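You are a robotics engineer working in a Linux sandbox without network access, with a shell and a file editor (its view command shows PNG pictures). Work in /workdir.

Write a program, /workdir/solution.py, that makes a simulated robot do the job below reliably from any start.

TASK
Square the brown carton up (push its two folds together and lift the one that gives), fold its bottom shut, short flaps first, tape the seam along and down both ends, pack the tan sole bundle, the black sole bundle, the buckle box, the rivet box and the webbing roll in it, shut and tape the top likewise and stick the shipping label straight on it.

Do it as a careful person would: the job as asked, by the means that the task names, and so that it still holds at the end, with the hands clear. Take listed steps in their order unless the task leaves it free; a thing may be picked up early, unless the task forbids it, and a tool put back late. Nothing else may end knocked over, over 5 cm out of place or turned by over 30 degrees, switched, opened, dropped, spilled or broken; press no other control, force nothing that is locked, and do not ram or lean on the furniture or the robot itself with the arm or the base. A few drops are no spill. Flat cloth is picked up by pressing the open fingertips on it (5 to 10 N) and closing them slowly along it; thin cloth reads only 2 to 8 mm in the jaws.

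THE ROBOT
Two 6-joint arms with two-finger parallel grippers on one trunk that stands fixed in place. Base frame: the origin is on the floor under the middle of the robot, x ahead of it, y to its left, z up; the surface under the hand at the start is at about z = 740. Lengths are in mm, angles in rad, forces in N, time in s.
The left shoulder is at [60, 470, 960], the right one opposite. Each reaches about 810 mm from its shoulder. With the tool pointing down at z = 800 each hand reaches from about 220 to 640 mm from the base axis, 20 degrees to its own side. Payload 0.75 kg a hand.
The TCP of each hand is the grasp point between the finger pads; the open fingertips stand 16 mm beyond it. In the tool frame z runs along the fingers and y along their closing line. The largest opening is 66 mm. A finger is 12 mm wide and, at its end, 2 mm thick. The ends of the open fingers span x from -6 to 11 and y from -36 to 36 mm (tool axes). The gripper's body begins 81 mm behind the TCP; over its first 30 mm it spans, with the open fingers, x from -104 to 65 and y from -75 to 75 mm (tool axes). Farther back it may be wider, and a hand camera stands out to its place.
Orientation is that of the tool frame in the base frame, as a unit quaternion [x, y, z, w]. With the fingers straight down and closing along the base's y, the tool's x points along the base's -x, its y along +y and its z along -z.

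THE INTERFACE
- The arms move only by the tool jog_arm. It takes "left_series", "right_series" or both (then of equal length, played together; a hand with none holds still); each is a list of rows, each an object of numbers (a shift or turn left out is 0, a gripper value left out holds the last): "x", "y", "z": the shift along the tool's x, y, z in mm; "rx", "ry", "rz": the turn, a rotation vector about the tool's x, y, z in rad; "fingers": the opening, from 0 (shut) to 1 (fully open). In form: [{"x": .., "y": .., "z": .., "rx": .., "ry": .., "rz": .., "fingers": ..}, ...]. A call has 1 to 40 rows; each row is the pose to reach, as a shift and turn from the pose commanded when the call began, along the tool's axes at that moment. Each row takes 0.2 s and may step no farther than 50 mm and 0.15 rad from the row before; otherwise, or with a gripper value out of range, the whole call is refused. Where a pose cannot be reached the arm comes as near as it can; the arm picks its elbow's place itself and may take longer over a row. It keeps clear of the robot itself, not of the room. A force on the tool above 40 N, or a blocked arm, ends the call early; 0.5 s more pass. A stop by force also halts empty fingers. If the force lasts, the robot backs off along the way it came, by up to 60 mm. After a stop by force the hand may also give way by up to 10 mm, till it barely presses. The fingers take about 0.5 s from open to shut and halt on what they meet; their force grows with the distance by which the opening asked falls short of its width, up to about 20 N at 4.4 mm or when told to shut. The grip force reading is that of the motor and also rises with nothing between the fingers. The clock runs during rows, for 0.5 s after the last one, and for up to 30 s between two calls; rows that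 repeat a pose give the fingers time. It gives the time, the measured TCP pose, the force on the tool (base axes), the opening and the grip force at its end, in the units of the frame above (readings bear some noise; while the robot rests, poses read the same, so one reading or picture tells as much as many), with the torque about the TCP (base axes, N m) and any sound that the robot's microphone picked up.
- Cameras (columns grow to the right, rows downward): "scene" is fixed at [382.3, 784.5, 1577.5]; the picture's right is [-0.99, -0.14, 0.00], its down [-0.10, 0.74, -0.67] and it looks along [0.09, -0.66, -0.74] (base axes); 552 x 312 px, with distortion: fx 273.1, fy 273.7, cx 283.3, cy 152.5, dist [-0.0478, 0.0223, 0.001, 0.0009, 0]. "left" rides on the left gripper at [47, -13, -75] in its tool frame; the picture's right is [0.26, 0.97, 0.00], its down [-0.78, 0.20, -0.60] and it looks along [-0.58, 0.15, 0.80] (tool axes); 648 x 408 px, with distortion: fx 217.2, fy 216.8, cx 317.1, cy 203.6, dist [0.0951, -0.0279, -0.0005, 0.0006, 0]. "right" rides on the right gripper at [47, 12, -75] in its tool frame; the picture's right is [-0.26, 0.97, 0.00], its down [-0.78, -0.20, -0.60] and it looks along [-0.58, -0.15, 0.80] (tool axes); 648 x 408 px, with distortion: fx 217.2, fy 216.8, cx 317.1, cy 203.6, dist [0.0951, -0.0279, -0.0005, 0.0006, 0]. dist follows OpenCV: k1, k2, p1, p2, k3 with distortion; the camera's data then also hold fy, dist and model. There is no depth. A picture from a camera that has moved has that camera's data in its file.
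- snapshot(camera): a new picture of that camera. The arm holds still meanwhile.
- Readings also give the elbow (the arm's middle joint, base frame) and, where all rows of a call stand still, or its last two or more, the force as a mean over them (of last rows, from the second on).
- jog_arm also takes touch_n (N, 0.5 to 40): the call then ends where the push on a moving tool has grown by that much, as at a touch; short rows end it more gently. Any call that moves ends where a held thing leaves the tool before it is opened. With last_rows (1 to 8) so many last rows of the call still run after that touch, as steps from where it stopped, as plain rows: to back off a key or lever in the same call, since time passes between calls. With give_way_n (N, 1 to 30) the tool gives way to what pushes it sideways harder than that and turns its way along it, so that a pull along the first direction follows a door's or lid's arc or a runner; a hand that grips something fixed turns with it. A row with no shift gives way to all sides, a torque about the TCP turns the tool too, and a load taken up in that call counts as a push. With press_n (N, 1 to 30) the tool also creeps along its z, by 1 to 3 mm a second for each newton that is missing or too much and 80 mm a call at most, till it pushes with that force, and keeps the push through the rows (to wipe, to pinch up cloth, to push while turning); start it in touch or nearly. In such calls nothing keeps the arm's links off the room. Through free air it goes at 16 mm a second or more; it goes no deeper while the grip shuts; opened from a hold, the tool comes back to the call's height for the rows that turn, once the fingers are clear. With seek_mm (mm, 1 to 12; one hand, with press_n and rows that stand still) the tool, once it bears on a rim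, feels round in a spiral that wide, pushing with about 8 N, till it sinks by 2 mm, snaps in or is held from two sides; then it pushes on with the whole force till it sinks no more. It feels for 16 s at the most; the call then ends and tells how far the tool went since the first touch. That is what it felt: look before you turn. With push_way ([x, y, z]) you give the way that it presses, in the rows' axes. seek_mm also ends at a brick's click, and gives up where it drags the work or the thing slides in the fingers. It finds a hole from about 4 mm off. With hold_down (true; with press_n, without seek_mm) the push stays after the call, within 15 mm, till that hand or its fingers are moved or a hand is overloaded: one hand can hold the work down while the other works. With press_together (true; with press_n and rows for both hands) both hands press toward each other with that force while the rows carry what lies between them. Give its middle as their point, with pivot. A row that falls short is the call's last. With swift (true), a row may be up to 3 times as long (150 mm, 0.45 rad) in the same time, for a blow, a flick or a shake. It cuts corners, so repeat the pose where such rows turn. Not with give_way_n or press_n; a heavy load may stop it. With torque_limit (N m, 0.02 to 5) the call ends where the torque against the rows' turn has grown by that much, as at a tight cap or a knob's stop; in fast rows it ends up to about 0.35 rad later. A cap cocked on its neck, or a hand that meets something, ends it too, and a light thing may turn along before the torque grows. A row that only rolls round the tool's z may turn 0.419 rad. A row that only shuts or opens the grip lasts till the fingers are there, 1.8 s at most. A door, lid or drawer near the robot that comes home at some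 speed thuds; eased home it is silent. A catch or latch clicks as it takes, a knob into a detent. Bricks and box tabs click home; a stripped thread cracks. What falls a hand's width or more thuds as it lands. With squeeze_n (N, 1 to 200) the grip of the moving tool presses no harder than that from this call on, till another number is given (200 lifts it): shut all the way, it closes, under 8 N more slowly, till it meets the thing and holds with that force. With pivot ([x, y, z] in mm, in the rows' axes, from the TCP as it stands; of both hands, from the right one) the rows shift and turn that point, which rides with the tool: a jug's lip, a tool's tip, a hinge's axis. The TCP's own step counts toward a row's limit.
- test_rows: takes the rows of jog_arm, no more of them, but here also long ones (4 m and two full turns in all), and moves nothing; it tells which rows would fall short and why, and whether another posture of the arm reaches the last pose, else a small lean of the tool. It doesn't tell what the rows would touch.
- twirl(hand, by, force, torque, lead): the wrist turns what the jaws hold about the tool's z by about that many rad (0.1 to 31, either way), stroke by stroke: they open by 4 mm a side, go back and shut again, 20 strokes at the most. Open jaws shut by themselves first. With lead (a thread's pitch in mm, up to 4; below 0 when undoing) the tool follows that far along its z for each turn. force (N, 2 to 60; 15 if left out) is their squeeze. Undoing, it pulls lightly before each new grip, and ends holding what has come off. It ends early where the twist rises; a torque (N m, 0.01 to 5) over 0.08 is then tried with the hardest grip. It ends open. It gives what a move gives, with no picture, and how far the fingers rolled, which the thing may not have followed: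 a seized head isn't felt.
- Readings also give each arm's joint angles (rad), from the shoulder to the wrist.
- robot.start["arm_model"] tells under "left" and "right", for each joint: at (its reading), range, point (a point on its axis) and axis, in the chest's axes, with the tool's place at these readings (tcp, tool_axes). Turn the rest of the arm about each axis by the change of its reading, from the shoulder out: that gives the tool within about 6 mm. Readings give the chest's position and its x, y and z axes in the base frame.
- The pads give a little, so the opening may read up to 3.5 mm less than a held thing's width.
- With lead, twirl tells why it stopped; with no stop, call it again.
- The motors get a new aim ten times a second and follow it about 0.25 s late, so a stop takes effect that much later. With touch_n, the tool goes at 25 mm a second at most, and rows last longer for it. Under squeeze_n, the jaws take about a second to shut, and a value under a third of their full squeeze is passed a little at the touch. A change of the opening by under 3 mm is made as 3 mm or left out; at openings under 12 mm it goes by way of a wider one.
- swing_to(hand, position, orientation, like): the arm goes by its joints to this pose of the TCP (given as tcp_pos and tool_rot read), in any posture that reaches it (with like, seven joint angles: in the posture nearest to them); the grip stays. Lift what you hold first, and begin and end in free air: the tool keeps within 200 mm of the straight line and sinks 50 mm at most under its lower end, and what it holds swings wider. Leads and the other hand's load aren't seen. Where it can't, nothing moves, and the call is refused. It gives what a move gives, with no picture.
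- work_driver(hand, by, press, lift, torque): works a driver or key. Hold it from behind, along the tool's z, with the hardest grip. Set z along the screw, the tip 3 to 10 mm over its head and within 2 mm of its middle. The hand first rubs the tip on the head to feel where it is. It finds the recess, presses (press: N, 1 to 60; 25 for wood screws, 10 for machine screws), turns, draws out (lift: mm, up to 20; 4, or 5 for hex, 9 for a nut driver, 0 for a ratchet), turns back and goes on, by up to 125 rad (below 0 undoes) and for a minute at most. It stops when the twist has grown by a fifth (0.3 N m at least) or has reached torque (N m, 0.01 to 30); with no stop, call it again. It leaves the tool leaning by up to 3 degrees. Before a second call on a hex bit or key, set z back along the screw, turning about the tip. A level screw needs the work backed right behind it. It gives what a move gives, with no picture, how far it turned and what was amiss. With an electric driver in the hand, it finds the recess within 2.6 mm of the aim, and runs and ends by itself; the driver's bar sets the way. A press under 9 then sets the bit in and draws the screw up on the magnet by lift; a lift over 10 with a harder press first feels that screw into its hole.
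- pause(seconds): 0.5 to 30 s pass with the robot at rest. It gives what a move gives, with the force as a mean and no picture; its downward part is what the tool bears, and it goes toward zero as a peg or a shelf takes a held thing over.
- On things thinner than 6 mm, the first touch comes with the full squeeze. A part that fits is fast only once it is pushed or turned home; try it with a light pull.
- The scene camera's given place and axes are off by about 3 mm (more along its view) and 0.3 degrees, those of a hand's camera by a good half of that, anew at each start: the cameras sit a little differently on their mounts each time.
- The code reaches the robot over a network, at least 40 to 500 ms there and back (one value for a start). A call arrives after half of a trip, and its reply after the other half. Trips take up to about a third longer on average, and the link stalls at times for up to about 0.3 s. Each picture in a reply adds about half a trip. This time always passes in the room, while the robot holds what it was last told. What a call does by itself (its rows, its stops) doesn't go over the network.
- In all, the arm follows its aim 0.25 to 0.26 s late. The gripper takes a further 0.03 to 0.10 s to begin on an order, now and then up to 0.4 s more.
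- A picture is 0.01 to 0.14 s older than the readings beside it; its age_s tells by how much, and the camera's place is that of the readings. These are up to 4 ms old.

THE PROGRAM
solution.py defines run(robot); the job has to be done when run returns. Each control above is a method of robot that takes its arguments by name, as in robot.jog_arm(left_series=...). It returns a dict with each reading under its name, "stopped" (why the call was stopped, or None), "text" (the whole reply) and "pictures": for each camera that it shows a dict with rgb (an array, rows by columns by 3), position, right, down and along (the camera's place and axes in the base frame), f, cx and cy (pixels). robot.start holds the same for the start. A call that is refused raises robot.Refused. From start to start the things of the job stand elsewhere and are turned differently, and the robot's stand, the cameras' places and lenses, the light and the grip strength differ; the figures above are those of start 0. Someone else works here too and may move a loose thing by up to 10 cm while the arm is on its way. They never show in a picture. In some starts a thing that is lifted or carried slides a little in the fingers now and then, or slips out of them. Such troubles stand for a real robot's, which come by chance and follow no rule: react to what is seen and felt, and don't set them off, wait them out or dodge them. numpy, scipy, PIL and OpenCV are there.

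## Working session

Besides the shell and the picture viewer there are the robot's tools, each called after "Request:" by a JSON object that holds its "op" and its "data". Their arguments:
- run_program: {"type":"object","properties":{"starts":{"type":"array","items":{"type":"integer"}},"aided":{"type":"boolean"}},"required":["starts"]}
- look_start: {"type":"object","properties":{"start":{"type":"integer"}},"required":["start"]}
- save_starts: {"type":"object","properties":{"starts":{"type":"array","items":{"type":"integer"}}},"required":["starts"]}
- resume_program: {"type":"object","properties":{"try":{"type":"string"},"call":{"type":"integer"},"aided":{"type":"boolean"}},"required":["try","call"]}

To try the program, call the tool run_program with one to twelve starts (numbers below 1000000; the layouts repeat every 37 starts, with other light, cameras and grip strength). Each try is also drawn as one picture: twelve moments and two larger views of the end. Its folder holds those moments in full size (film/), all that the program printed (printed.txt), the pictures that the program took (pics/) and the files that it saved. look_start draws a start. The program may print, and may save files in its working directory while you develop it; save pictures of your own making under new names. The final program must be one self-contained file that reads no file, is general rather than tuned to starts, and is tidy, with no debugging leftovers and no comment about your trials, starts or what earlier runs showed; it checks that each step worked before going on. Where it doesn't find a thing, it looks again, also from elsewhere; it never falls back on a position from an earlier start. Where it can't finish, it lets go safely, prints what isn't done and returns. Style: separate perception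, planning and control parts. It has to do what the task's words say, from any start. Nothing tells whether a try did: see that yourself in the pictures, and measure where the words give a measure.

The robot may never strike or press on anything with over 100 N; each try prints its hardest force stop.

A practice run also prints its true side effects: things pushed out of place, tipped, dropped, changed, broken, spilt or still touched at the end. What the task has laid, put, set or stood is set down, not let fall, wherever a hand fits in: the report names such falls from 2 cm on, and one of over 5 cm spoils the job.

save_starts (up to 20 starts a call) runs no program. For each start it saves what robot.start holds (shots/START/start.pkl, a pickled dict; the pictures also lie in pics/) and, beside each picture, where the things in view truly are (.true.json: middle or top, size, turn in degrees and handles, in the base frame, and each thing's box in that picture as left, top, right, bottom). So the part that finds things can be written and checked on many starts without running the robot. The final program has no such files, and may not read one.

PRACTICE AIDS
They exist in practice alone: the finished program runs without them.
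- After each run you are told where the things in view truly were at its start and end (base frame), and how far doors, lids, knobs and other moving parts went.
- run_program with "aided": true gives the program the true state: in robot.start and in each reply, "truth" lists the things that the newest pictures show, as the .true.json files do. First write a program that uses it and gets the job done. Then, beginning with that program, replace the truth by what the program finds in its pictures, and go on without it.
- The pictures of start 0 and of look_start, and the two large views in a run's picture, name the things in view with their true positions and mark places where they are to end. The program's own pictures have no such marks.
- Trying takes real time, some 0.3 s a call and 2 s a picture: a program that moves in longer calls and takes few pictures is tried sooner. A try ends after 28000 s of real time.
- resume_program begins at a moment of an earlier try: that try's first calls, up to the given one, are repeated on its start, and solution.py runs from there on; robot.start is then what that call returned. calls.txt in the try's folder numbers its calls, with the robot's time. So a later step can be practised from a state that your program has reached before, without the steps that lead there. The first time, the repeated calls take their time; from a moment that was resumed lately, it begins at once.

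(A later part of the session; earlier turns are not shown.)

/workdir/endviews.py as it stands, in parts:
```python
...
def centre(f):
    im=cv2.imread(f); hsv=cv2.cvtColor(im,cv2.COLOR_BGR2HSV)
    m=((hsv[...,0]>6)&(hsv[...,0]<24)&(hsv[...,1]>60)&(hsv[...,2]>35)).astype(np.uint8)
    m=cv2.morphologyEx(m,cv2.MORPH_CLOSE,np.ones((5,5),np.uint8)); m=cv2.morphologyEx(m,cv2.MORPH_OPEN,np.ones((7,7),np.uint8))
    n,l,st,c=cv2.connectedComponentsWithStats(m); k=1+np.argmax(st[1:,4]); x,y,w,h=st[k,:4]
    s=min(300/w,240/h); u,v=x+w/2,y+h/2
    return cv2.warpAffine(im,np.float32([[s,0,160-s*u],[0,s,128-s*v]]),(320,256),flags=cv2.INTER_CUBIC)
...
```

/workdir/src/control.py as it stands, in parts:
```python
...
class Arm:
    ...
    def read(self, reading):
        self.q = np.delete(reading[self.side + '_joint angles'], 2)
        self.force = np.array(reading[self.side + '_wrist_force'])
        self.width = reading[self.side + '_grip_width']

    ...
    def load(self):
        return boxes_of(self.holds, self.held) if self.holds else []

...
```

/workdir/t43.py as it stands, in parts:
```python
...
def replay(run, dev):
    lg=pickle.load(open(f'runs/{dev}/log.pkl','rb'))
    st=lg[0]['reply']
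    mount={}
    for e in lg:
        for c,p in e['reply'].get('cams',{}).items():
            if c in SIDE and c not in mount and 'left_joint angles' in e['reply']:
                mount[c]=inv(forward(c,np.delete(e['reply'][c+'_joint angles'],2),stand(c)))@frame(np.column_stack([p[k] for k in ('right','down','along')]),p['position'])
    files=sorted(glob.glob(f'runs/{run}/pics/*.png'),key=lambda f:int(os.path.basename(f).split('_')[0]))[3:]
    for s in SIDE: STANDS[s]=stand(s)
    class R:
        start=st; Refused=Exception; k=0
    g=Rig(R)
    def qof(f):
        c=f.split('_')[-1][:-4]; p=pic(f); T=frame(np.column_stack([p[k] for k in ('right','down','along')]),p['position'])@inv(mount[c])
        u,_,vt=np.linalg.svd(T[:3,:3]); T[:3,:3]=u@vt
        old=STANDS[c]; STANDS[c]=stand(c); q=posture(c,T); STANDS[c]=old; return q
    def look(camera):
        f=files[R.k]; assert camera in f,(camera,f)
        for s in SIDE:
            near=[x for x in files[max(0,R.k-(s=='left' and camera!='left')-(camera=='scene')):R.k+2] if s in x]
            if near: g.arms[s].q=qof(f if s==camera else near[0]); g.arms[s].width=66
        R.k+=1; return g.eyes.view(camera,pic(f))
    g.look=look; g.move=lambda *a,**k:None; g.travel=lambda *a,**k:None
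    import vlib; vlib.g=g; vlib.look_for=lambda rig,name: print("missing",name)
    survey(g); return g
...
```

View /workdir/v/end_a.png

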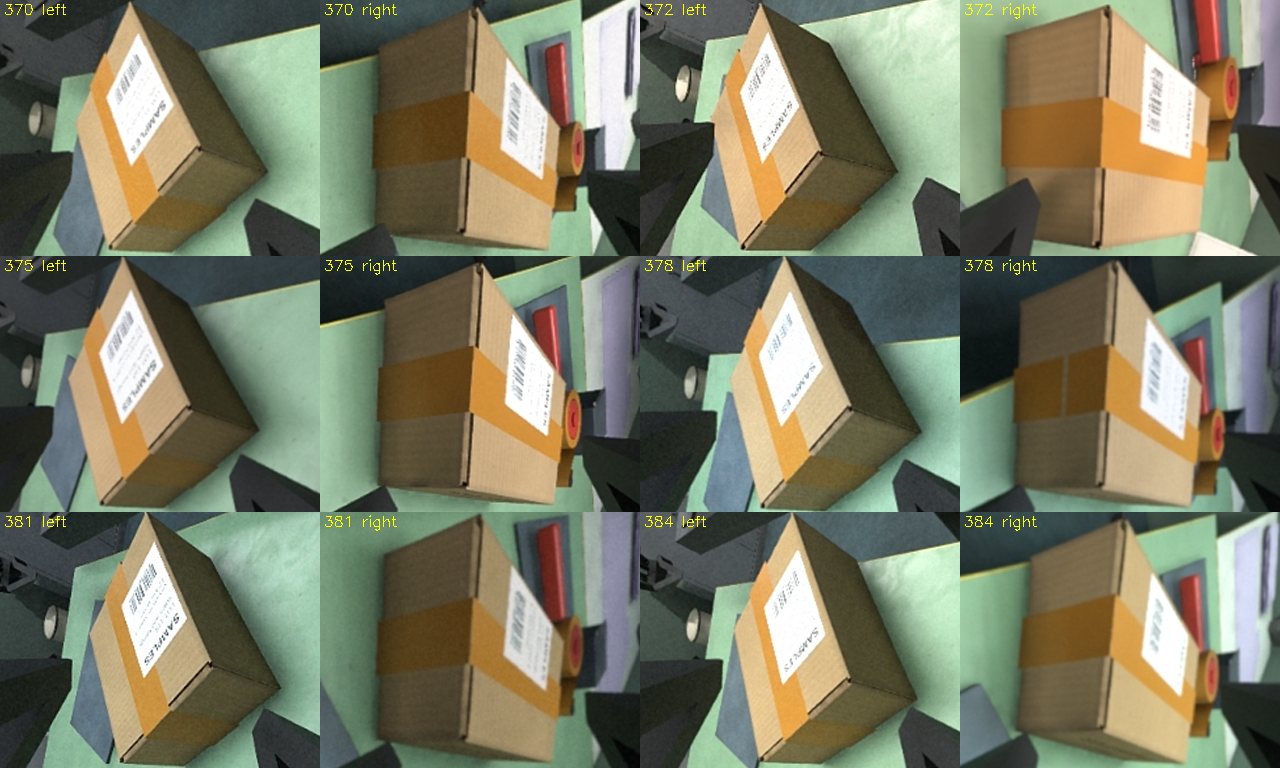

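View /workdir/v/end_b.png

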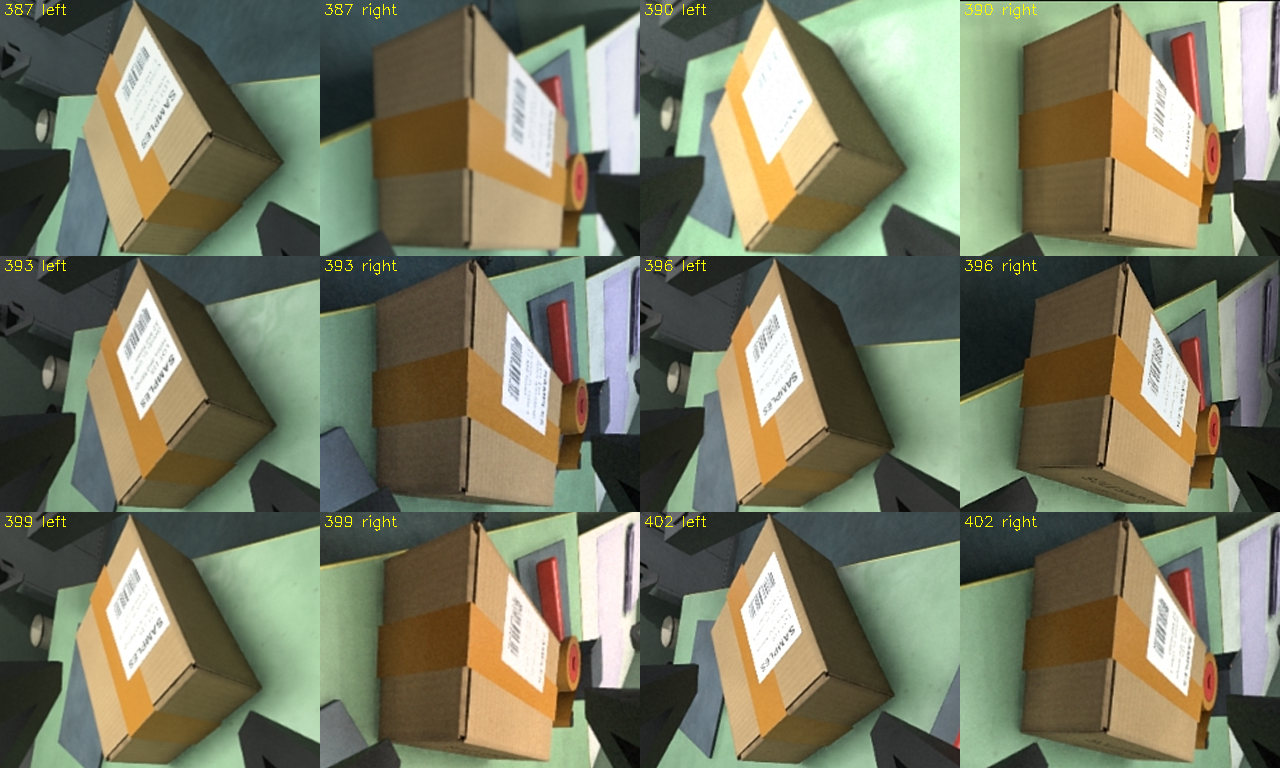

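```bash
cd /workdir && cat > midviews.py <<'E'
"""midviews.py OUT RUN... : bottom seam (left, right) and the packed carton of each unaided run"""
import sys,glob,json,cv2,numpy as np,os
from endviews import centre
def seq(run):
    fs=sorted(glob.glob(f'runs/{run}/pics/*.png'),key=lambda p:int(os.path.basename(p).split('_')[0]))
    return [(int(os.path.basename(f).split('_')[0]),os.path.basename(f).split('_')[1][:-4],f,json.load(open(f[:-4]+'.json'))) for f in fs]
def pick(run):
    S=seq(run)
    # gun checks: right camera looking nearly level
    level=[i for i,s in enumerate(S) if s[1]=='right' and abs(s[3]['along'][2])<0.42 and s[0]>60]
    first=level[0]; last=level[-1]
    triples=[i for i in range(len(S)-2) if [s[1] for s in S[i:i+3]]==['left','right','scene'] and S[i+2][0]-S[i][0]==2]
    group=[i for i in level if S[i][0]-S[first][0]<150][-1]
    t=[i for i in triples if i>group][0]
    top=[i for i in level if S[last][0]-S[i][0]<150][0]
    # packing: right pictures looking steeply down, not followed by a scene picture
    alone=[i for i in range(t+3,top) if S[i][1]=='right' and S[i-1][1]=='scene' and S[i-2][1]=='right' and S[i-3][1]=='right' and S[i+1][1]!='scene']
    return S[t][2],S[t+1][2],S[alone[-1]][2]
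ims=[]
for run in sys.argv[2:]:
    for f in pick(run):
        im=centre(f) if len(ims)%3<2 else cv2.resize(cv2.imread(f)[:330,110:522],(320,256))
        cv2.putText(im,run[-3:]+' '+os.path.basename(f)[:-4],(3,14),0,.5,(0,255,255),1); ims.append(cv2.resize(im,(260,208),interpolation=cv2.INTER_AREA))
cols=6; H,W=ims[0].shape[:2]; M=np.zeros(((len(ims)+cols-1)//cols*H,cols*W,3),np.uint8)
for k,i in enumerate(ims): M[k//cols*H:k//cols*H+H,k%cols*W:k%cols*W+W]=i
cv2.imwrite(sys.argv[1],M)
E
python3 midviews.py v/mid.png $(ls runs | grep ^096_)
```

```text
(no output)
```

View /workdir/v/mid.png

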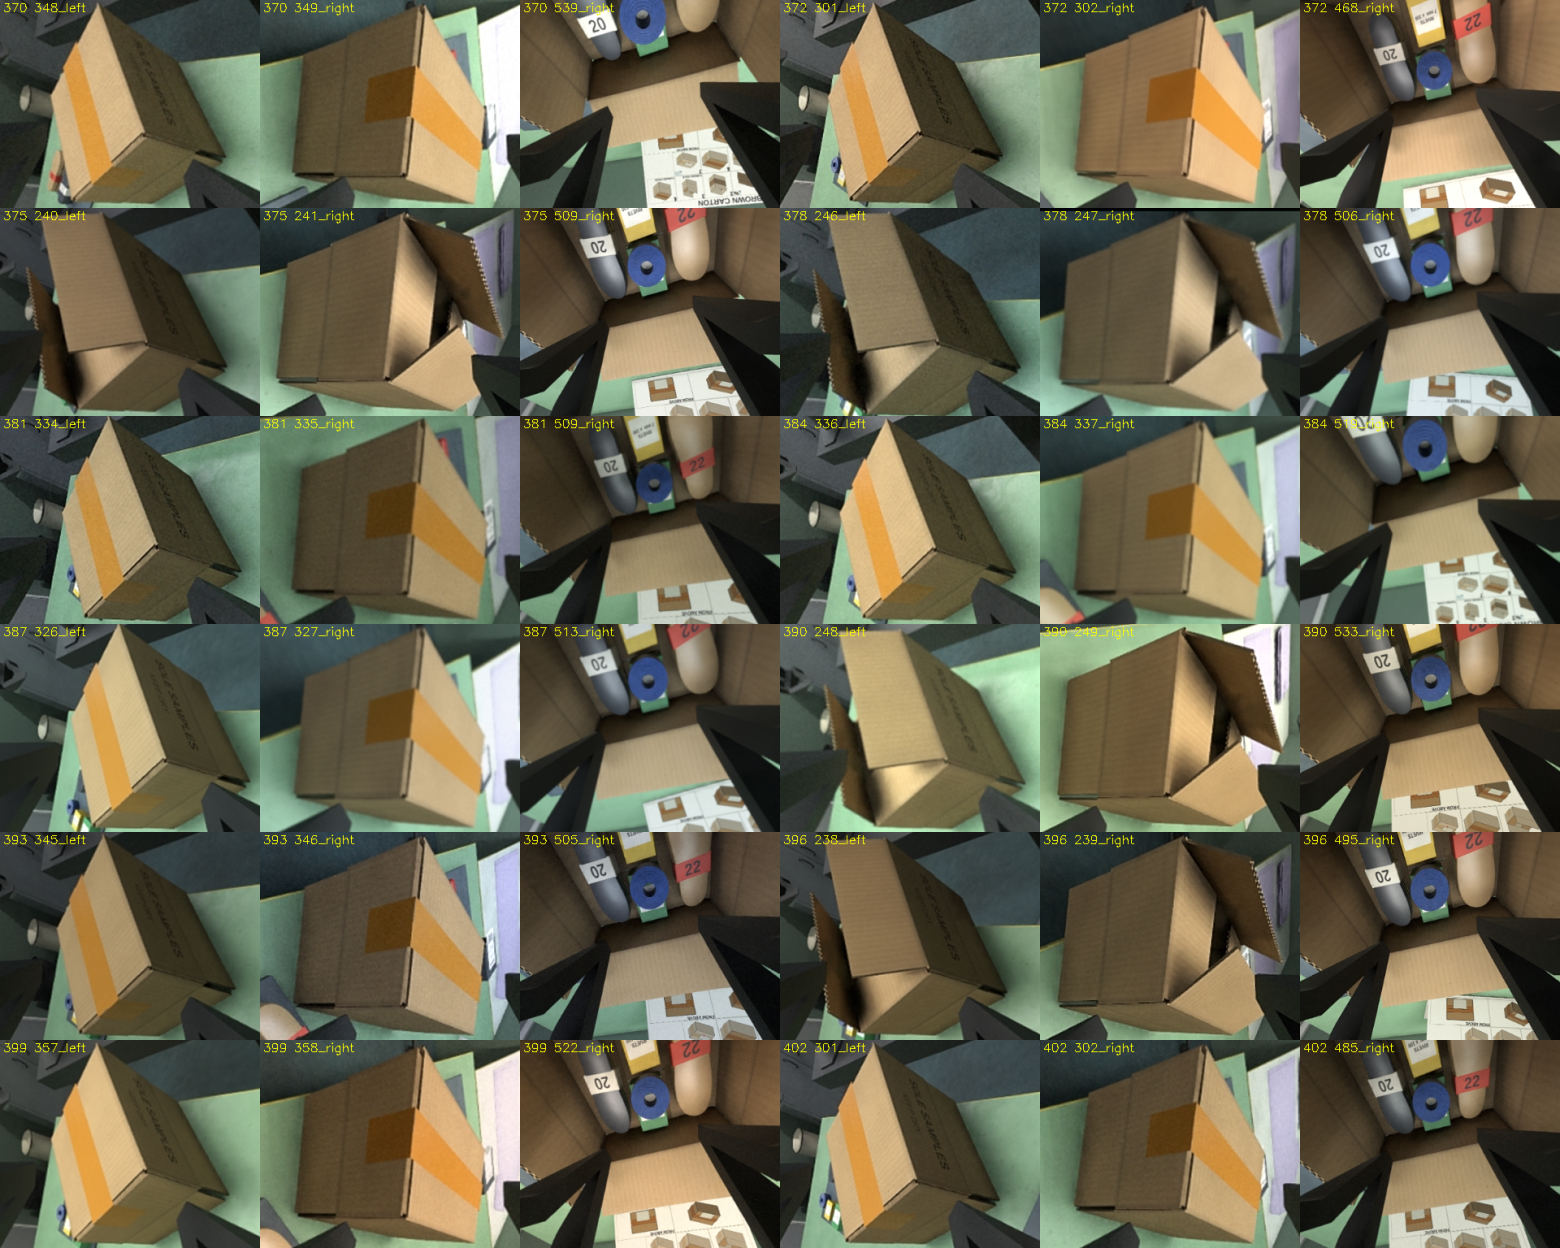

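```bash
cd /workdir && python3 - <<'E'
s=open('midviews.py').read()
s=s.replace("    t=[i for i in triples if i>group][0]\n    top=[i for i in level if S[last][0]-S[i][0]<150][0]\n",
"""    def orange(i):
        h=cv2.cvtColor(cv2.imread(S[i][2]),cv2.COLOR_BGR2HSV)[20:300,180:460]; b=(h[...,0]>8)&(h[...,0]<24)&(h[...,2]>110)&(h[...,1]>40)
        med=np.median(h[...,1][b]) if b.any() else 255
        return np.sum(b&(h[...,1]>med+45))
    t=max([i for i in triples if 250<S[i][0]<0.56*S[-1][0]],key=orange)
    top=[i for i in level if S[last][0]-S[i][0]<150][0]
""")
s=s.replace("cv2.imread(f)[:330,110:522]","cv2.imread(f)[:300,130:505]")
open('midviews.py','w').write(s)
E
python3 midviews.py v/mid.png 096_start375 096_start378 096_start390 096_start396; ls runs/096_start370/pics/5[3-5]*.png runs/096_start384/pics/5[1-2]*.png | tr '\n' ' '
python3 - <<'E'
import cv2,glob,numpy as np
a=cv2.imread('/workdir/v/mid.png')
ims=[]
for run,lo,hi in (('370',500,546),('384',480,522)):
    fs=[f for f in sorted(glob.glob(f'/workdir/runs/096_start{run}/pics/*_right.png')) if lo<int(f.split('/')[-1][:3])<hi][-6:]
    ims.append(np.hstack([cv2.putText(cv2.resize(cv2.imread(f),(260,164),interpolation=cv2.INTER_AREA),run+' '+f.split('/')[-1][:3],(3,160),0,.5,(0,255,255),1) for f in fs]))
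cv2.imwrite('/workdir/v/mid.png',np.vstack([a]+ims))
E
```

```text
runs/096_start370/pics/531_right.png runs/096_start370/pics/532_scene.png runs/096_start370/pics/539_right.png runs/096_start370/pics/542_left.png runs/096_start370/pics/543_right.png runs/096_start370/pics/544_scene.png runs/096_start370/pics/549_left.png runs/096_start370/pics/550_right.png runs/096_start370/pics/551_scene.png runs/096_start384/pics/511_right.png runs/096_start384/pics/512_scene.png runs/096_start384/pics/519_right.png runs/096_start384/pics/522_left.png runs/096_start384/pics/523_right.png runs/096_start384/pics/524_scene.png 
```

View /workdir/v/mid.png

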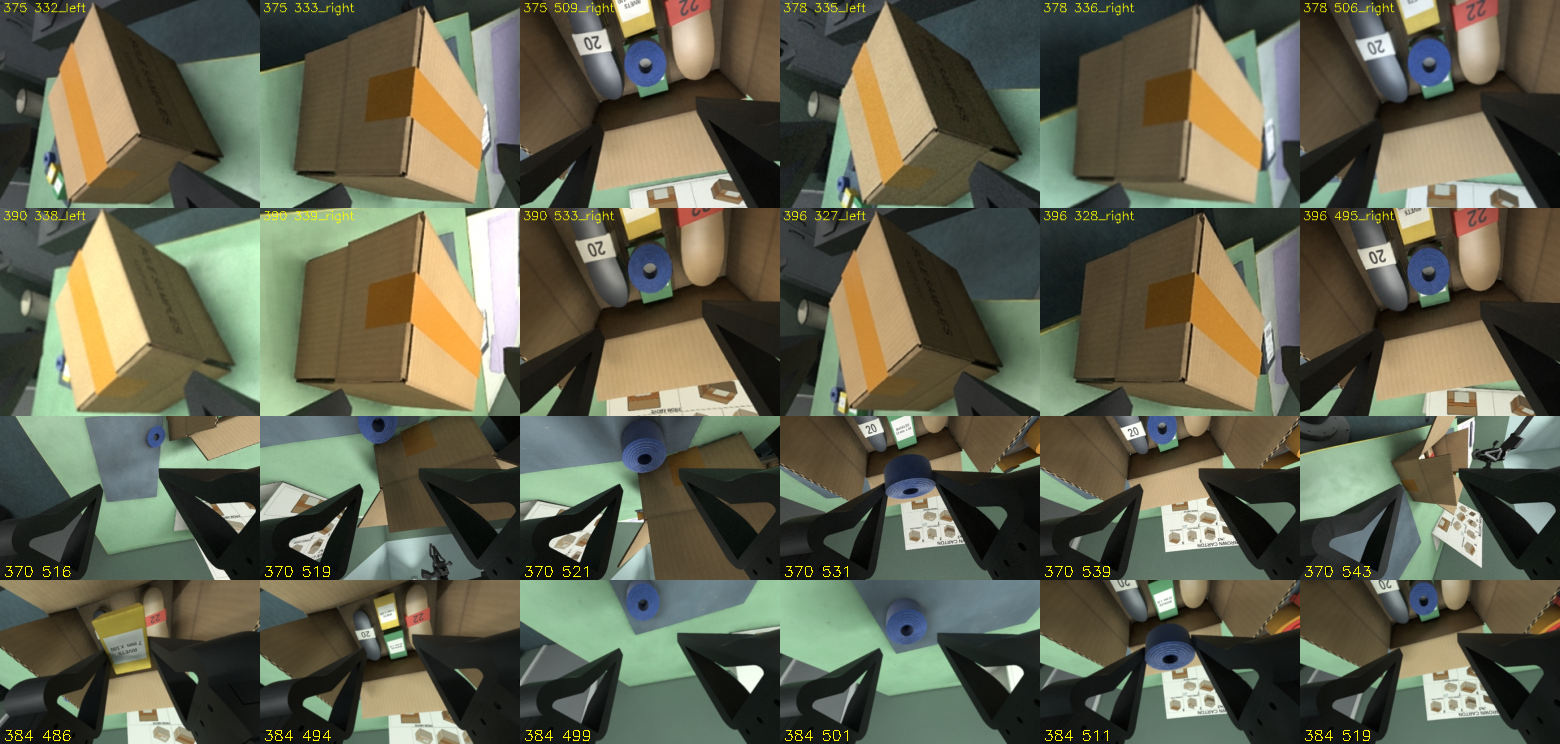

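```bash
cd /workdir && python3 - <<'E'
import cv2,glob,numpy as np
fs=[f for f in sorted(glob.glob('/workdir/runs/096_start370/pics/*.png')) if 480<int(f.split('/')[-1][:3])<522 and 'left' not in f]
print([f.split('/')[-1] for f in fs])
ims=[cv2.putText(cv2.resize(cv2.imread(f),(324,204),interpolation=cv2.INTER_AREA),f.split('/')[-1][:-4],(3,200),0,.5,(0,255,255),1) for f in fs][-12:]
while len(ims)%4: ims.append(ims[0]*0)
cv2.imwrite('v/a.png',np.vstack([np.hstack(ims[i:i+4]) for i in range(0,len(ims),4)]))
E
sed -n 492,522p runs/096_start370/calls.txt | tr '\n' ';'
```

```text
['481_right.png', '482_scene.png', '489_right.png', '494_right.png', '496_right.png', '509_right.png', '510_scene.png', '514_right.png', '516_right.png', '519_right.png', '521_right.png']
492 991.6 s jog_arm;493 997.9 s jog_arm;494 999.0 s jog_arm;495 999.4 s snapshot;496 1000.0 s snapshot;497 1002.1 s jog_arm;498 1003.6 s jog_arm;499 1005.1 s jog_arm;500 1006.4 s jog_arm;501 1007.7 s jog_arm;502 1009.6 s jog_arm;503 1010.0 s snapshot;504 1013.7 s jog_arm;505 1018.9 s jog_arm;506 1019.3 s snapshot;507 1019.9 s snapshot;508 1020.5 s snapshot;509 1027.8 s jog_arm;510 1033.0 s jog_arm;511 1034.1 s jog_arm;512 1035.2 s jog_arm;513 1035.6 s snapshot;514 1036.2 s snapshot;515 1036.9 s snapshot;516 1038.4 s jog_arm;517 1040.9 s jog_arm;518 1044.3 s pause;519 1046.4 s jog_arm;520 1049.0 s jog_arm;521 1052.4 s pause;522 1053.8 s jog_arm;
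```

View /workdir/v/a.png

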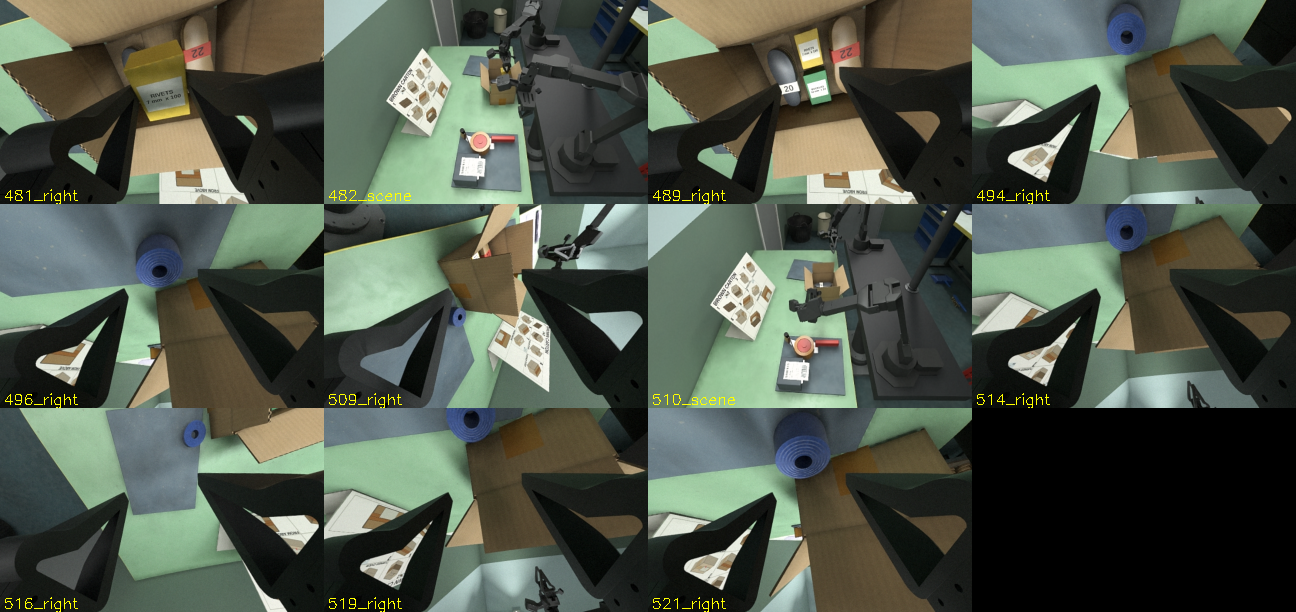

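```bash
cd /workdir; head -30 solution.py; echo ...; grep -n "print(\|open(\|pickle\|imwrite\|truth\|TODO\|debug" solution.py; echo; grep -n "#" solution.py | grep -v "=====" | cut -c1-170; python3 -m pyflakes solution.py 2>&1 | head; python3 - <<'E'
import ast,re
src=open('/workdir/solution.py').read(); t=ast.parse(src)
names=[n.name for n in ast.walk(t) if isinstance(n,(ast.FunctionDef,ast.ClassDef))]
names+=[x.id for n in t.body if isinstance(n,ast.Assign) for g in n.targets for x in ast.walk(g) if isinstance(x,ast.Name)]
print('unused:',[n for n in names if len(re.findall(r'\b'+n+r'\b',src))<2])
print('longest line',max(map(len,src.splitlines())))
E
```

```text
from contextlib import suppress
from copy import copy
from functools import partial
from itertools import product

import cv2
import numpy as np
from scipy.spatial.transform import Rotation

# ======================================================================
# Geometry.  Poses are 4 x 4 matrices in mm; angles are degrees, except joint angles.
# ======================================================================

SIDE = {'left': 1.0, 'right': -1.0}
OTHER = {'left': 'right', 'right': 'left'}
UPPER_ARM, FOREARM, HAND, ELBOW_OFFSET, REACH = 305.8, 300.0, 199.7, 0.1965, 596.0
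TIP = 16.0
JOINT_RANGE = np.array([[-3.054, 3.054], [-1.815, 1.221], [0.035, 3.106],
                        [-3.054, 3.054], [-1.832, 2.199], [-3.054, 3.054]])


class Trouble(Exception):
    """A step cannot be carried out or did not work."""


def expect(condition, complaint):
    if not condition:
        raise Trouble(complaint)


...
2628:        print('Not done: the tape seems to leave a part of a seam bare')
2682:        print('Not done: the label does not seem to be straight')
2728:            print(f'Trouble: {trouble}')
2737:            print('Not done:', ', '.join(what for what, _ in STEPS[done:]))

11:# Geometry.  Poses are 4 x 4 matrices in mm; angles are degrees, except joint angles.
205:# Perception: box models fitted to outlines in the pictures
467:# The carton's frame: origin under the middle of its front wall's outside; x from the bottom to the top
468:# opening, y along that wall towards the fold it shares with the left wall, z into the tube.
601:# What marks each thing out: colour, middle, size on the table and height.  A sole's band lies towards its heel.
735:    return slid(start, p) @ shift(-3, 0, -3) if agreed >= max(10, 0.27 * looked) else None  # boxes overstate rounded parts
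1016:# Planning: clearances and hand poses
1142:# Straight ways out of a tight place: back along the fingers, up, and towards the shoulder.
1350:# A flap springs back by about 30 degrees.  Let go anywhere else than near its rest, it would shove the carton away.
1532:# The soles lie crosswise at the ends and the boxes between them, which leaves room to bend the short flaps well in.
1533:# Along and across the seam, height above the floor, height of letting go, and rolls of the hand to choose from.
1608:LABEL_SKEW = 3.0  # held by a corner of its end, the label hangs askew by this much
1618:# Control: soft arms made to follow poses
1878:# Looking
1985:# Handling
2400:        self.rim = rig.bench.carton.rim @ shift(y=-5 if rig.bench.carton.legs else -2)  # the carton gives way as it is held down
2538:# The job.  Each step begins with a look, so that it can be taken up again after trouble.
python3.13: No module named pyflakes
unused: ['at_height']
longest line 145
```

Request:
{"op": "run_program", "data": {"starts": [408,410,413,416,419,422,428,431,434,437,440,442]}}

```text
start 408: the program ran to its end; ended at 1362 s after 695 calls; force stops 1, the hardest at 46 N; side effects: tape gun is still touched; picture: runs/097_start408/film.png
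truly, at the start (base frame, mm): tan sole bundle middle [405.0, -250.0, 768.0], turned -87.0 degrees; brown carton inside top [395.0, 100.0, 823.0], turned -90.0 degrees; black sole bundle middle [405.0, -340.0, 768.0], turned -87.0 degrees; buckle box middle [560.0, -242.0, 767.0], turned -94.0 degrees; rivet box middle [560.0, -320.0, 765.0], turned -94.0 degrees; webbing roll middle [545.0, -403.0, 761.0], turned -90.0 degrees; shipping label middle [525.0, 460.0, 824.0], turned -90.0 degrees; brown carton left bottom flap middle [353.0, 130.0, 748.0], turned to 0.0 degrees (shut 90.0, open 0.0); brown carton front bottom flap middle [349.0, 100.0, 742.0], turned to 0.0 degrees (shut 90.0, open 0.0); brown carton left wall middle [440.0, 130.0, 748.0], turned to 2.0 degrees (shut 90.0, open 0.0); brown carton back bottom flap middle [349.0, -60.0, 751.0], turned to 0.0 degrees (shut 90.0, open 0.0); brown carton right bottom flap middle [353.0, -90.0, 745.0], turned to -0.0 degrees (shut 90.0, open 0.0); brown carton left top flap middle [527.0, 130.0, 748.0], turned to 0.0 degrees (shut 90.0, open 0.0); brown carton back wall middle [440.0, -60.0, 751.0], turned to 178.0 degrees (shut 90.0, open 0.0); sample board middle [470.0, -325.0, 744.0], turned -90.0 degrees; brown carton front top flap middle [531.0, 100.0, 742.0], turned to 0.0 degrees (shut 90.0, open 0.0)
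truly, at the end (base frame, mm): brown carton middle [442.0, -78.0, 792.0], turned -134.0 degrees; tan sole bundle middle [422.0, 24.0, 766.0], turned -133.0 degrees; rivet box middle [353.0, 7.0, 760.0], turned -132.0 degrees; webbing roll middle [393.0, -41.0, 792.0], turned -128.0 degrees; shipping label middle [525.0, 460.0, 824.0], turned -90.0 degrees; red tape gun middle [257.0, -369.0, 771.0], turned 52.0 degrees; tape and label board middle [460.0, 385.0, 744.0], turned -90.0 degrees; sample board middle [470.0, -325.0, 744.0], turned -90.0 degrees; label feeder middle [551.0, 460.0, 786.0], turned -90.0 degrees; brown carton right top flap middle [332.0, -73.0, 841.0], turned to 88.0 degrees (shut 90.0, open 0.0); brown carton front top flap middle [418.0, -56.0, 868.0], turned to 53.0 degrees (shut 90.0, open 0.0); brown carton right wall middle [304.0, -102.0, 792.0], turned to 89.0 degrees (shut 90.0, open 0.0); brown carton back top flap middle [346.0, 11.0, 868.0], turned to 53.0 degrees (shut 90.0, open 0.0); brown carton left top flap middle [432.0, 29.0, 841.0], turned to 88.0 degrees (shut 90.0, open 0.0); brown carton back wall middle [322.0, 34.0, 792.0], turned to 91.0 degrees (shut 90.0, open 0.0); brown carton left wall middle [460.0, 58.0, 792.0], turned to 89.0 degrees (shut 90.0, open 0.0)
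truly, parts that move: brown carton left bottom flap turns from 90 (shut) to 0 (open) degrees: 0 at the start, -1.5 to 135.6 on the way, 89.7 at the end; brown carton front bottom flap turns from 90 (shut) to 0 (open) degrees: 0 at the start, -0.6 to 90.3 on the way, 90 at the end; brown carton left wall turns from 90 (shut) to 0 (open) degrees: 2 at the start, 2 to 135 on the way, 89 at the end; brown carton back bottom flap turns from 90 (shut) to 0 (open) degrees: 0 at the start, -5.9 to 90.3 on the way, 90 at the end; brown carton right bottom flap turns from 90 (shut) to 0 (open) degrees: -0 at the start, -0 to 139.8 on the way, 89.7 at the end; brown carton left top flap turns from 90 (shut) to 0 (open) degrees: 0 at the start, 0 to 135.3 on the way, 88 at the end; brown carton back wall turns from 90 (shut) to 0 (open) degrees: 178 at the start, 45 to 178 on the way, 91 at the end; brown carton front top flap turns from 90 (shut) to 0 (open) degrees: 0 at the start, -77.5 to 90.3 on the way, 53 at the end
Trouble: the gun has twisted in the fingers
Trouble: a move was stopped: stopped in row 32 (left hand): the held thing left the tool; the commanded pose is now the measured one
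Trouble: the gun is not to be seen
Trouble: the gun is not to be seen
Not done: taping the top, sticking the label on

start 410: the program ran to its end; ended at 1334 s after 745 calls; force stops 0; side effects: none; picture: runs/097_start410/film.png
truly, at the start (base frame, mm): tan sole bundle middle [402.0, -287.0, 768.0], turned -89.0 degrees; brown carton inside top [408.0, 59.0, 823.0], turned -99.0 degrees; black sole bundle middle [398.0, -377.0, 768.0], turned -89.0 degrees; buckle box middle [557.0, -286.0, 767.0], turned -96.0 degrees; rivet box middle [554.0, -364.0, 765.0], turned -96.0 degrees; webbing roll middle [535.0, -446.0, 761.0], turned -92.0 degrees; shipping label middle [525.0, 410.0, 824.0], turned -90.0 degrees; brown carton left bottom flap middle [370.0, 95.0, 748.0], turned to 0.0 degrees (shut 90.0, open 0.0); brown carton front bottom flap middle [362.0, 66.0, 742.0], turned to 0.0 degrees (shut 90.0, open 0.0); brown carton right bottom flap middle [336.0, -122.0, 745.0], turned to -0.0 degrees (shut 90.0, open 0.0); brown carton left wall middle [457.0, 82.0, 748.0], turned to 2.0 degrees (shut 90.0, open 0.0); brown carton right wall middle [422.0, -136.0, 745.0], turned to 2.0 degrees (shut 90.0, open 0.0); brown carton back bottom flap middle [337.0, -92.0, 751.0], turned to 0.0 degrees (shut 90.0, open 0.0); brown carton back wall middle [427.0, -106.0, 751.0], turned to 178.0 degrees (shut 90.0, open 0.0); sample board middle [464.0, -365.0, 744.0], turned -92.0 degrees; red tape gun middle [454.0, 260.0, 778.0], turned 0.0 degrees
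truly, at the end (base frame, mm): brown carton middle [451.0, -75.0, 792.0], turned -126.0 degrees; shipping label middle [348.0, -7.0, 845.0], turned -36.0 degrees; red tape gun middle [463.0, 262.0, 778.0], turned 1.0 degrees; sample board middle [464.0, -365.0, 744.0], turned -92.0 degrees; tape and label board middle [460.0, 335.0, 744.0], turned -90.0 degrees; label feeder middle [551.0, 410.0, 786.0], turned -90.0 degrees; brown carton right top flap middle [343.0, -85.0, 839.0], turned to 90.0 degrees (shut 90.0, open 0.0); brown carton right wall middle [319.0, -117.0, 792.0], turned to 90.1 degrees (shut 90.0, open 0.0); brown carton front top flap middle [418.0, -51.0, 843.0], turned to 90.3 degrees (shut 90.0, open 0.0); brown carton left top flap middle [426.0, 31.0, 839.0], turned to 90.0 degrees (shut 90.0, open 0.0); brown carton left wall middle [450.0, 64.0, 792.0], turned to 90.1 degrees (shut 90.0, open 0.0); brown carton back top flap middle [351.0, -3.0, 843.0], turned to 90.2 degrees (shut 90.0, open 0.0); brown carton back wall middle [318.0, 21.0, 792.0], turned to 89.9 degrees (shut 90.0, open 0.0)
truly, parts that move: brown carton left bottom flap turns from 90 (shut) to 0 (open) degrees: 0 at the start, 0 to 132.4 on the way, 89.7 at the end; brown carton front bottom flap turns from 90 (shut) to 0 (open) degrees: 0 at the start, -1.4 to 90.3 on the way, 90 at the end; brown carton right bottom flap turns from 90 (shut) to 0 (open) degrees: -0 at the start, -0 to 138.3 on the way, 89.7 at the end; brown carton left wall turns from 90 (shut) to 0 (open) degrees: 2 at the start, 2 to 135 on the way, 90.1 at the end; brown carton right wall turns from 90 (shut) to 0 (open) degrees: 2 at the start, 2 to 135 on the way, 90.1 at the end; brown carton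 back bottom flap turns from 90 (shut) to 0 (open) degrees: 0 at the start, -5 to 90.3 on the way, 90 at the end; brown carton back wall turns from 90 (shut) to 0 (open) degrees: 178 at the start, 45 to 178 on the way, 89.9 at the end; brown carton right top flap turns from 90 (shut) to 0 (open) degrees: -0 at the start, -0 to 134.5 on the way, 90 at the end

start 413: the program ran to its end; ended at 1268 s after 724 calls; force stops 0; side effects: none; picture: runs/097_start413/film.png
truly, at the start (base frame, mm): brown carton middle [353.0, 75.0, 742.0], turned -21.0 degrees; tan sole bundle middle [392.0, -234.0, 768.0], turned -91.0 degrees; brown carton inside top [337.0, 33.0, 823.0], turned -21.0 degrees; black sole bundle middle [387.0, -324.0, 768.0], turned -91.0 degrees; buckle box middle [548.0, -236.0, 767.0], turned -98.0 degrees; rivet box middle [543.0, -314.0, 765.0], turned -98.0 degrees; webbing roll middle [523.0, -396.0, 761.0], turned -94.0 degrees; shipping label middle [494.0, 456.0, 824.0], turned -92.0 degrees; sample board middle [453.0, -313.0, 744.0], turned -94.0 degrees; brown carton back bottom flap middle [470.0, -68.0, 751.0], turned to 0.0 degrees (shut 90.0, open 0.0); brown carton left wall middle [325.0, 85.0, 748.0], turned to 2.0 degrees (shut 90.0, open 0.0); brown carton left bottom flap middle [294.0, 4.0, 748.0], turned to 0.0 degrees (shut 90.0, open 0.0); brown carton left top flap middle [356.0, 167.0, 748.0], turned to 0.0 degrees (shut 90.0, open 0.0); brown carton front bottom flap middle [320.0, -11.0, 742.0], turned to 0.0 degrees (shut 90.0, open 0.0); brown carton front top flap middle [386.0, 160.0, 742.0], turned to 0.0 degrees (shut 90.0, open 0.0); brown carton back wall middle [502.0, 18.0,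 751.0], turned to 178.0 degrees (shut 90.0, open 0.0)
truly, at the end (base frame, mm): brown carton middle [447.0, -72.0, 792.0], turned -131.0 degrees; shipping label middle [357.0, 9.0, 845.0], turned -40.0 degrees; red tape gun middle [423.0, 313.0, 778.0], turned -1.0 degrees; tape and label board middle [427.0, 384.0, 744.0], turned -92.0 degrees; label feeder middle [521.0, 455.0, 786.0], turned -92.0 degrees; sample board middle [453.0, -313.0, 744.0], turned -94.0 degrees; brown carton right top flap middle [339.0, -71.0, 839.0], turned to 90.0 degrees (shut 90.0, open 0.0); brown carton right wall middle [312.0, -102.0, 792.0], turned to 89.9 degrees (shut 90.0, open 0.0); brown carton front top flap middle [416.0, -45.0, 843.0], turned to 90.3 degrees (shut 90.0, open 0.0); brown carton left top flap middle [432.0, 36.0, 839.0], turned to 90.0 degrees (shut 90.0, open 0.0); brown carton back top flap middle [354.0, 9.0, 843.0], turned to 90.2 degrees (shut 90.0, open 0.0); brown carton left wall middle [459.0, 67.0, 792.0], turned to 89.9 degrees (shut 90.0, open 0.0); brown carton back wall middle [324.0, 36.0, 792.0], turned to 90.1 degrees (shut 90.0, open 0.0)
truly, parts that move: brown carton back bottom flap turns from 90 (shut) to 0 (open) degrees: 0 at the start, -5.7 to 90.3 on the way, 90 at the end; brown carton left wall turns from 90 (shut) to 0 (open) degrees: 2 at the start, 2 to 135 on the way, 89.9 at the end; brown carton left bottom flap turns from 90 (shut) to 0 (open) degrees: 0 at the start, 0 to 136 on the way, 89.8 at the end; brown carton left top flap turns from 90 (shut) to 0 (open) degrees: 0 at the start, 0 to 135.5 on the way, 90 at the end; brown carton front bottom flap turns from 90 (shut) to 0 (open) degrees: 0 at the start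, -0.8 to 90.3 on the way, 90.1 at the end; brown carton front top flap turns from 90 (shut) to 0 (open) degrees: 0 at the start, -75 to 90.3 on the way, 90.3 at the end; brown carton back wall turns from 90 (shut) to 0 (open) degrees: 178 at the start, 45 to 178 on the way, 90.1 at the end; brown carton back top flap turns from 90 (shut) to 0 (open) degrees: 0 at the start, -76 to 90.3 on the way, 90.2 at the end

start 416: the program ran to its end; ended at 1537 s after 757 calls; force stops 0; side effects: none; picture: runs/097_start416/film.png
truly, at the start (base frame, mm): tan sole bundle middle [438.0, -178.0, 768.0], turned -95.0 degrees; brown carton inside top [455.0, 167.0, 823.0], turned -100.0 degrees; black sole bundle middle [426.0, -267.0, 768.0], turned -95.0 degrees; buckle box middle [592.0, -191.0, 767.0], turned -102.0 degrees; rivet box middle [582.0, -268.0, 765.0], turned -102.0 degrees; webbing roll middle [556.0, -348.0, 761.0], turned -98.0 degrees; shipping label middle [525.0, 510.0, 824.0], turned -90.0 degrees; brown carton front bottom flap middle [409.0, 174.0, 742.0], turned to 0.0 degrees (shut 90.0, open 0.0); brown carton left bottom flap middle [418.0, 204.0, 748.0], turned to 0.0 degrees (shut 90.0, open 0.0); brown carton back bottom flap middle [383.0, 17.0, 751.0], turned to 0.0 degrees (shut 90.0, open 0.0); brown carton right bottom flap middle [381.0, -13.0, 745.0], turned to -0.0 degrees (shut 90.0, open 0.0); brown carton left wall middle [504.0, 189.0, 748.0], turned to 2.0 degrees (shut 90.0, open 0.0); brown carton back wall middle [473.0, 2.0, 751.0], turned to 178.0 degrees (shut 90.0, open 0.0); red tape gun middle [454.0, 360.0, 778.0], turned 0.0 degrees; brown carton right wall middle [468.0, -28.0, 745.0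], turned to 2.0 degrees (shut 90.0, open 0.0); brown carton left top flap middle [591.0, 174.0, 748.0], turned to 0.0 degrees (shut 90.0, open 0.0)
truly, at the end (base frame, mm): brown carton middle [448.0, -26.0, 792.0], turned -116.0 degrees; shipping label middle [337.0, 22.0, 845.0], turned -25.0 degrees; red tape gun middle [467.0, 367.0, 778.0], turned 2.0 degrees; tape and label board middle [460.0, 435.0, 744.0], turned -90.0 degrees; sample board middle [492.0, -261.0, 744.0], turned -98.0 degrees; label feeder middle [551.0, 510.0, 786.0], turned -90.0 degrees; brown carton left top flap middle [405.0, 72.0, 839.0], turned to 90.0 degrees (shut 90.0, open 0.0); brown carton right top flap middle [343.0, -56.0, 839.0], turned to 90.0 degrees (shut 90.0, open 0.0); brown carton right wall middle [325.0, -93.0, 792.0], turned to 89.0 degrees (shut 90.0, open 0.0); brown carton left wall middle [422.0, 109.0, 792.0], turned to 89.0 degrees (shut 90.0, open 0.0); brown carton back top flap middle [336.0, 25.0, 843.0], turned to 90.2 degrees (shut 90.0, open 0.0); brown carton back wall middle [300.0, 42.0, 792.0], turned to 91.0 degrees (shut 90.0, open 0.0); brown carton front top flap middle [412.0, -9.0, 843.0], turned to 90.3 degrees (shut 90.0, open 0.0)
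truly, parts that move: brown carton front bottom flap turns from 90 (shut) to 0 (open) degrees: 0 at the start, -0.7 to 90.3 on the way, 90 at the end; brown carton left bottom flap turns from 90 (shut) to 0 (open) degrees: 0 at the start, 0 to 138.1 on the way, 89.7 at the end; brown carton back bottom flap turns from 90 (shut) to 0 (open) degrees: 0 at the start, -5.5 to 90.3 on the way, 90 at the end; brown carton right bottom flap turns from 90 (shut) to 0 (open) degrees: -0 at the start, -0 to 126.7 on the way, 89.7 at the end; brown carton left wall turns from 90 (shut) to 0 (open) degrees: 2 at the start, 2 to 135 on the way, 89 at the end; brown carton back wall turns from 90 (shut) to 0 (open) degrees: 178 at the start, 45 to 178 on the way, 91 at the end; brown carton right wall turns from 90 (shut) to 0 (open) degrees: 2 at the start, 2 to 135 on the way, 89 at the end; brown carton left top flap turns from 90 (shut) to 0 (open) degrees: 0 at the start, 0 to 134.5 on the way, 90 at the end
Trouble: a move was stopped: stopped in row 5 (right hand): the held thing left the tool; the commanded pose is now the measured one

start 419: the program ran to its end; ended at 1272 s after 740 calls; force stops 0; side effects: none; picture: runs/097_start419/film.png
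truly, at the start (base frame, mm): tan sole bundle middle [370.0, -340.0, 768.0], turned -66.0 degrees; brown carton inside top [363.0, 58.0, 823.0], turned -92.0 degrees; black sole bundle middle [403.0, -425.0, 768.0], turned -66.0 degrees; buckle box middle [512.0, -278.0, 767.0], turned -73.0 degrees; rivet box middle [540.0, -351.0, 765.0], turned -73.0 degrees; webbing roll middle [556.0, -434.0, 761.0], turned -69.0 degrees; shipping label middle [493.0, 410.0, 824.0], turned -88.0 degrees; brown carton left bottom flap middle [321.0, 90.0, 748.0], turned to 0.0 degrees (shut 90.0, open 0.0); brown carton front bottom flap middle [316.0, 60.0, 742.0], turned to 0.0 degrees (shut 90.0, open 0.0); sample board middle [458.0, -388.0, 744.0], turned -69.0 degrees; brown carton back wall middle [402.0, -103.0, 751.0], turned to 178.0 degrees (shut 90.0, open 0.0); brown carton left wall middle [409.0, 87.0, 748.0], turned to 2.0 degrees (shut 90.0, open 0.0); brown carton back bottom flap middle [311.0, -100.0, 751.0], turned to 0.0 degrees (shut 90.0, open 0.0); brown carton back top flap middle [493.0, -106.0, 751.0], turned to 0.0 degrees (shut 90.0, open 0.0); brown carton left top flap middle [496.0, 84.0, 748.0], turned to 0.0 degrees (shut 90.0, open 0.0); red tape gun middle [426.0, 258.0, 778.0], turned 2.0 degrees
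truly, at the end (base frame, mm): brown carton middle [452.0, -70.0, 792.0], turned -129.0 degrees; shipping label middle [356.0, 4.0, 845.0], turned -39.0 degrees; red tape gun middle [425.0, 258.0, 778.0], turned 0.0 degrees; tape and label board middle [430.0, 333.0, 744.0], turned -88.0 degrees; label feeder middle [519.0, 411.0, 786.0], turned -88.0 degrees; sample board middle [458.0, -388.0, 744.0], turned -69.0 degrees; brown carton right top flap middle [343.0, -73.0, 839.0], turned to 90.0 degrees (shut 90.0, open 0.0); brown carton right wall middle [317.0, -104.0, 792.0], turned to 89.9 degrees (shut 90.0, open 0.0); brown carton front top flap middle [420.0, -44.0, 843.0], turned to 90.3 degrees (shut 90.0, open 0.0); brown carton left top flap middle [433.0, 37.0, 839.0], turned to 90.0 degrees (shut 90.0, open 0.0); brown carton left wall middle [459.0, 69.0, 792.0], turned to 89.9 degrees (shut 90.0, open 0.0); brown carton back top flap middle [356.0, 8.0, 843.0], turned to 90.2 degrees (shut 90.0, open 0.0); brown carton back wall middle [325.0, 34.0, 792.0], turned to 90.1 degrees (shut 90.0, open 0.0)
truly, parts that move: brown carton left bottom flap turns from 90 (shut) to 0 (open) degrees: 0 at the start, -0.4 to 133 on the way, 89.7 at the end; brown carton front bottom flap turns from 90 (shut) to 0 (open) degrees: 0 at the start, -1.3 to 90.3 on the way, 90.1 at the end; brown carton back wall turns from 90 (shut) to 0 (open) degrees: 178 at the start, 45 to 178 on the way, 90.1 at the end; brown carton left wall turns from 90 (shut) to 0 (open) degrees: 2 at the start, 2 to 135 on the way, 89.9 at the end; brown carton back bottom flap turns from 90 (shut) to 0 (open) degrees: 0 at the start, -6.2 to 90.3 on the way, 90 at the end; brown carton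 back top flap turns from 90 (shut) to 0 (open) degrees: 0 at the start, -82.2 to 90.3 on the way, 90.2 at the end; brown carton left top flap turns from 90 (shut) to 0 (open) degrees: 0 at the start, 0 to 136.2 on the way, 90 at the end; brown carton right wall turns from 90 (shut) to 0 (open) degrees: 2 at the start, 2 to 92.9 on the way, 89.9 at the end

start 422: the program ran to its end; ended at 901 s after 540 calls; force stops 0; side effects: none; picture: runs/097_start422/film.png
truly, at the start (base frame, mm): brown carton middle [433.0, 100.0, 742.0], turned -83.0 degrees; tan sole bundle middle [352.0, -251.0, 768.0], turned -78.0 degrees; brown carton inside top [388.0, 94.0, 823.0], turned -83.0 degrees; black sole bundle middle [367.0, -340.0, 768.0], turned -78.0 degrees; buckle box middle [504.0, -218.0, 767.0], turned -85.0 degrees; rivet box middle [517.0, -295.0, 765.0], turned -85.0 degrees; webbing roll middle [516.0, -379.0, 761.0], turned -81.0 degrees; shipping label middle [495.0, 457.0, 824.0], turned -90.0 degrees; brown carton left bottom flap middle [342.0, 119.0, 748.0], turned to 0.0 degrees (shut 90.0, open 0.0); brown carton front bottom flap middle [342.0, 89.0, 742.0], turned to 0.0 degrees (shut 90.0, open 0.0); brown carton left wall middle [429.0, 129.0, 748.0], turned to 2.0 degrees (shut 90.0, open 0.0); brown carton back bottom flap middle [361.0, -70.0, 751.0], turned to 0.0 degrees (shut 90.0, open 0.0); sample board middle [429.0, -315.0, 744.0], turned -81.0 degrees; brown carton back wall middle [451.0, -59.0, 751.0], turned to 178.0 degrees (shut 90.0, open 0.0); red tape gun middle [422.0, 308.0, 778.0], turned 0.0 degrees; brown carton left top flap middle [516.0, 140.0, 748.0], turned to 0.0 degrees (shut 90.0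, open 0.0)
truly, at the end (base frame, mm): brown carton middle [393.0, -37.0, 792.0], turned -90.0 degrees; tan sole bundle middle [311.0, 30.0, 767.0], turned -85.0 degrees; black sole bundle middle [367.0, -340.0, 768.0], turned -78.0 degrees; webbing roll middle [516.0, -379.0, 761.0], turned -81.0 degrees; shipping label middle [495.0, 457.0, 824.0], turned -90.0 degrees; brown carton right top flap middle [311.0, -148.0, 880.0], turned to 0.6 degrees (shut 90.0, open 0.0); red tape gun middle [421.0, 309.0, 778.0], turned 0.0 degrees; tape and label board middle [429.0, 383.0, 744.0], turned -90.0 degrees; sample board middle [429.0, -315.0, 744.0], turned -81.0 degrees; label feeder middle [521.0, 457.0, 786.0], turned -90.0 degrees; brown carton left top flap middle [311.0, 75.0, 880.0], turned to 0.0 degrees (shut 90.0, open 0.0); brown carton right wall middle [311.0, -148.0, 792.0], turned to 90.1 degrees (shut 90.0, open 0.0); brown carton front top flap middle [419.0, -37.0, 874.0], turned to -39.8 degrees (shut 90.0, open 0.0); brown carton left wall middle [311.0, 75.0, 792.0], turned to 90.1 degrees (shut 90.0, open 0.0); brown carton back top flap middle [203.0, -36.0, 874.0], turned to -40.6 degrees (shut 90.0, open 0.0)
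truly, parts that move: brown carton left bottom flap turns from 90 (shut) to 0 (open) degrees: 0 at the start, 0 to 129.8 on the way, 89.9 at the end; brown carton front bottom flap turns from 90 (shut) to 0 (open) degrees: 0 at the start, -0.8 to 90.3 on the way, 90.1 at the end; brown carton left wall turns from 90 (shut) to 0 (open) degrees: 2 at the start, 2 to 135 on the way, 90.1 at the end; brown carton back bottom flap turns from 90 (shut) to 0 (open) degrees: 0 at the start, -6 to 90.3 on the way, 90.2 at the end; brown carton back wall turns from 90 (shut) to 0 (open) degrees: 178 at the start, 45 to 178 on the way, 89.9 at the end; brown carton left top flap turns from 90 (shut) to 0 (open) degrees: 0 at the start, 0 to 0 on the way, 0 at the end; brown carton right bottom flap turns from 90 (shut) to 0 (open) degrees: -0 at the start, -0 to 139.1 on the way, 89.9 at the end; brown carton right wall turns from 90 (shut) to 0 (open) degrees: 2 at the start, 2 to 92.3 on the way, 90.1 at the end
Trouble: the rivet box is not to be seen
Trouble: the rivet box is not to be seen
Trouble: the rivet box is not to be seen
Trouble: the rivet box is not to be seen
Not done: packing the rivet box, packing the webbing roll, shutting the top, taping the top, sticking the label on

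start 428: the program ran to its end; ended at 1258 s after 709 calls; force stops 0; side effects: none; picture: runs/097_start428/film.png
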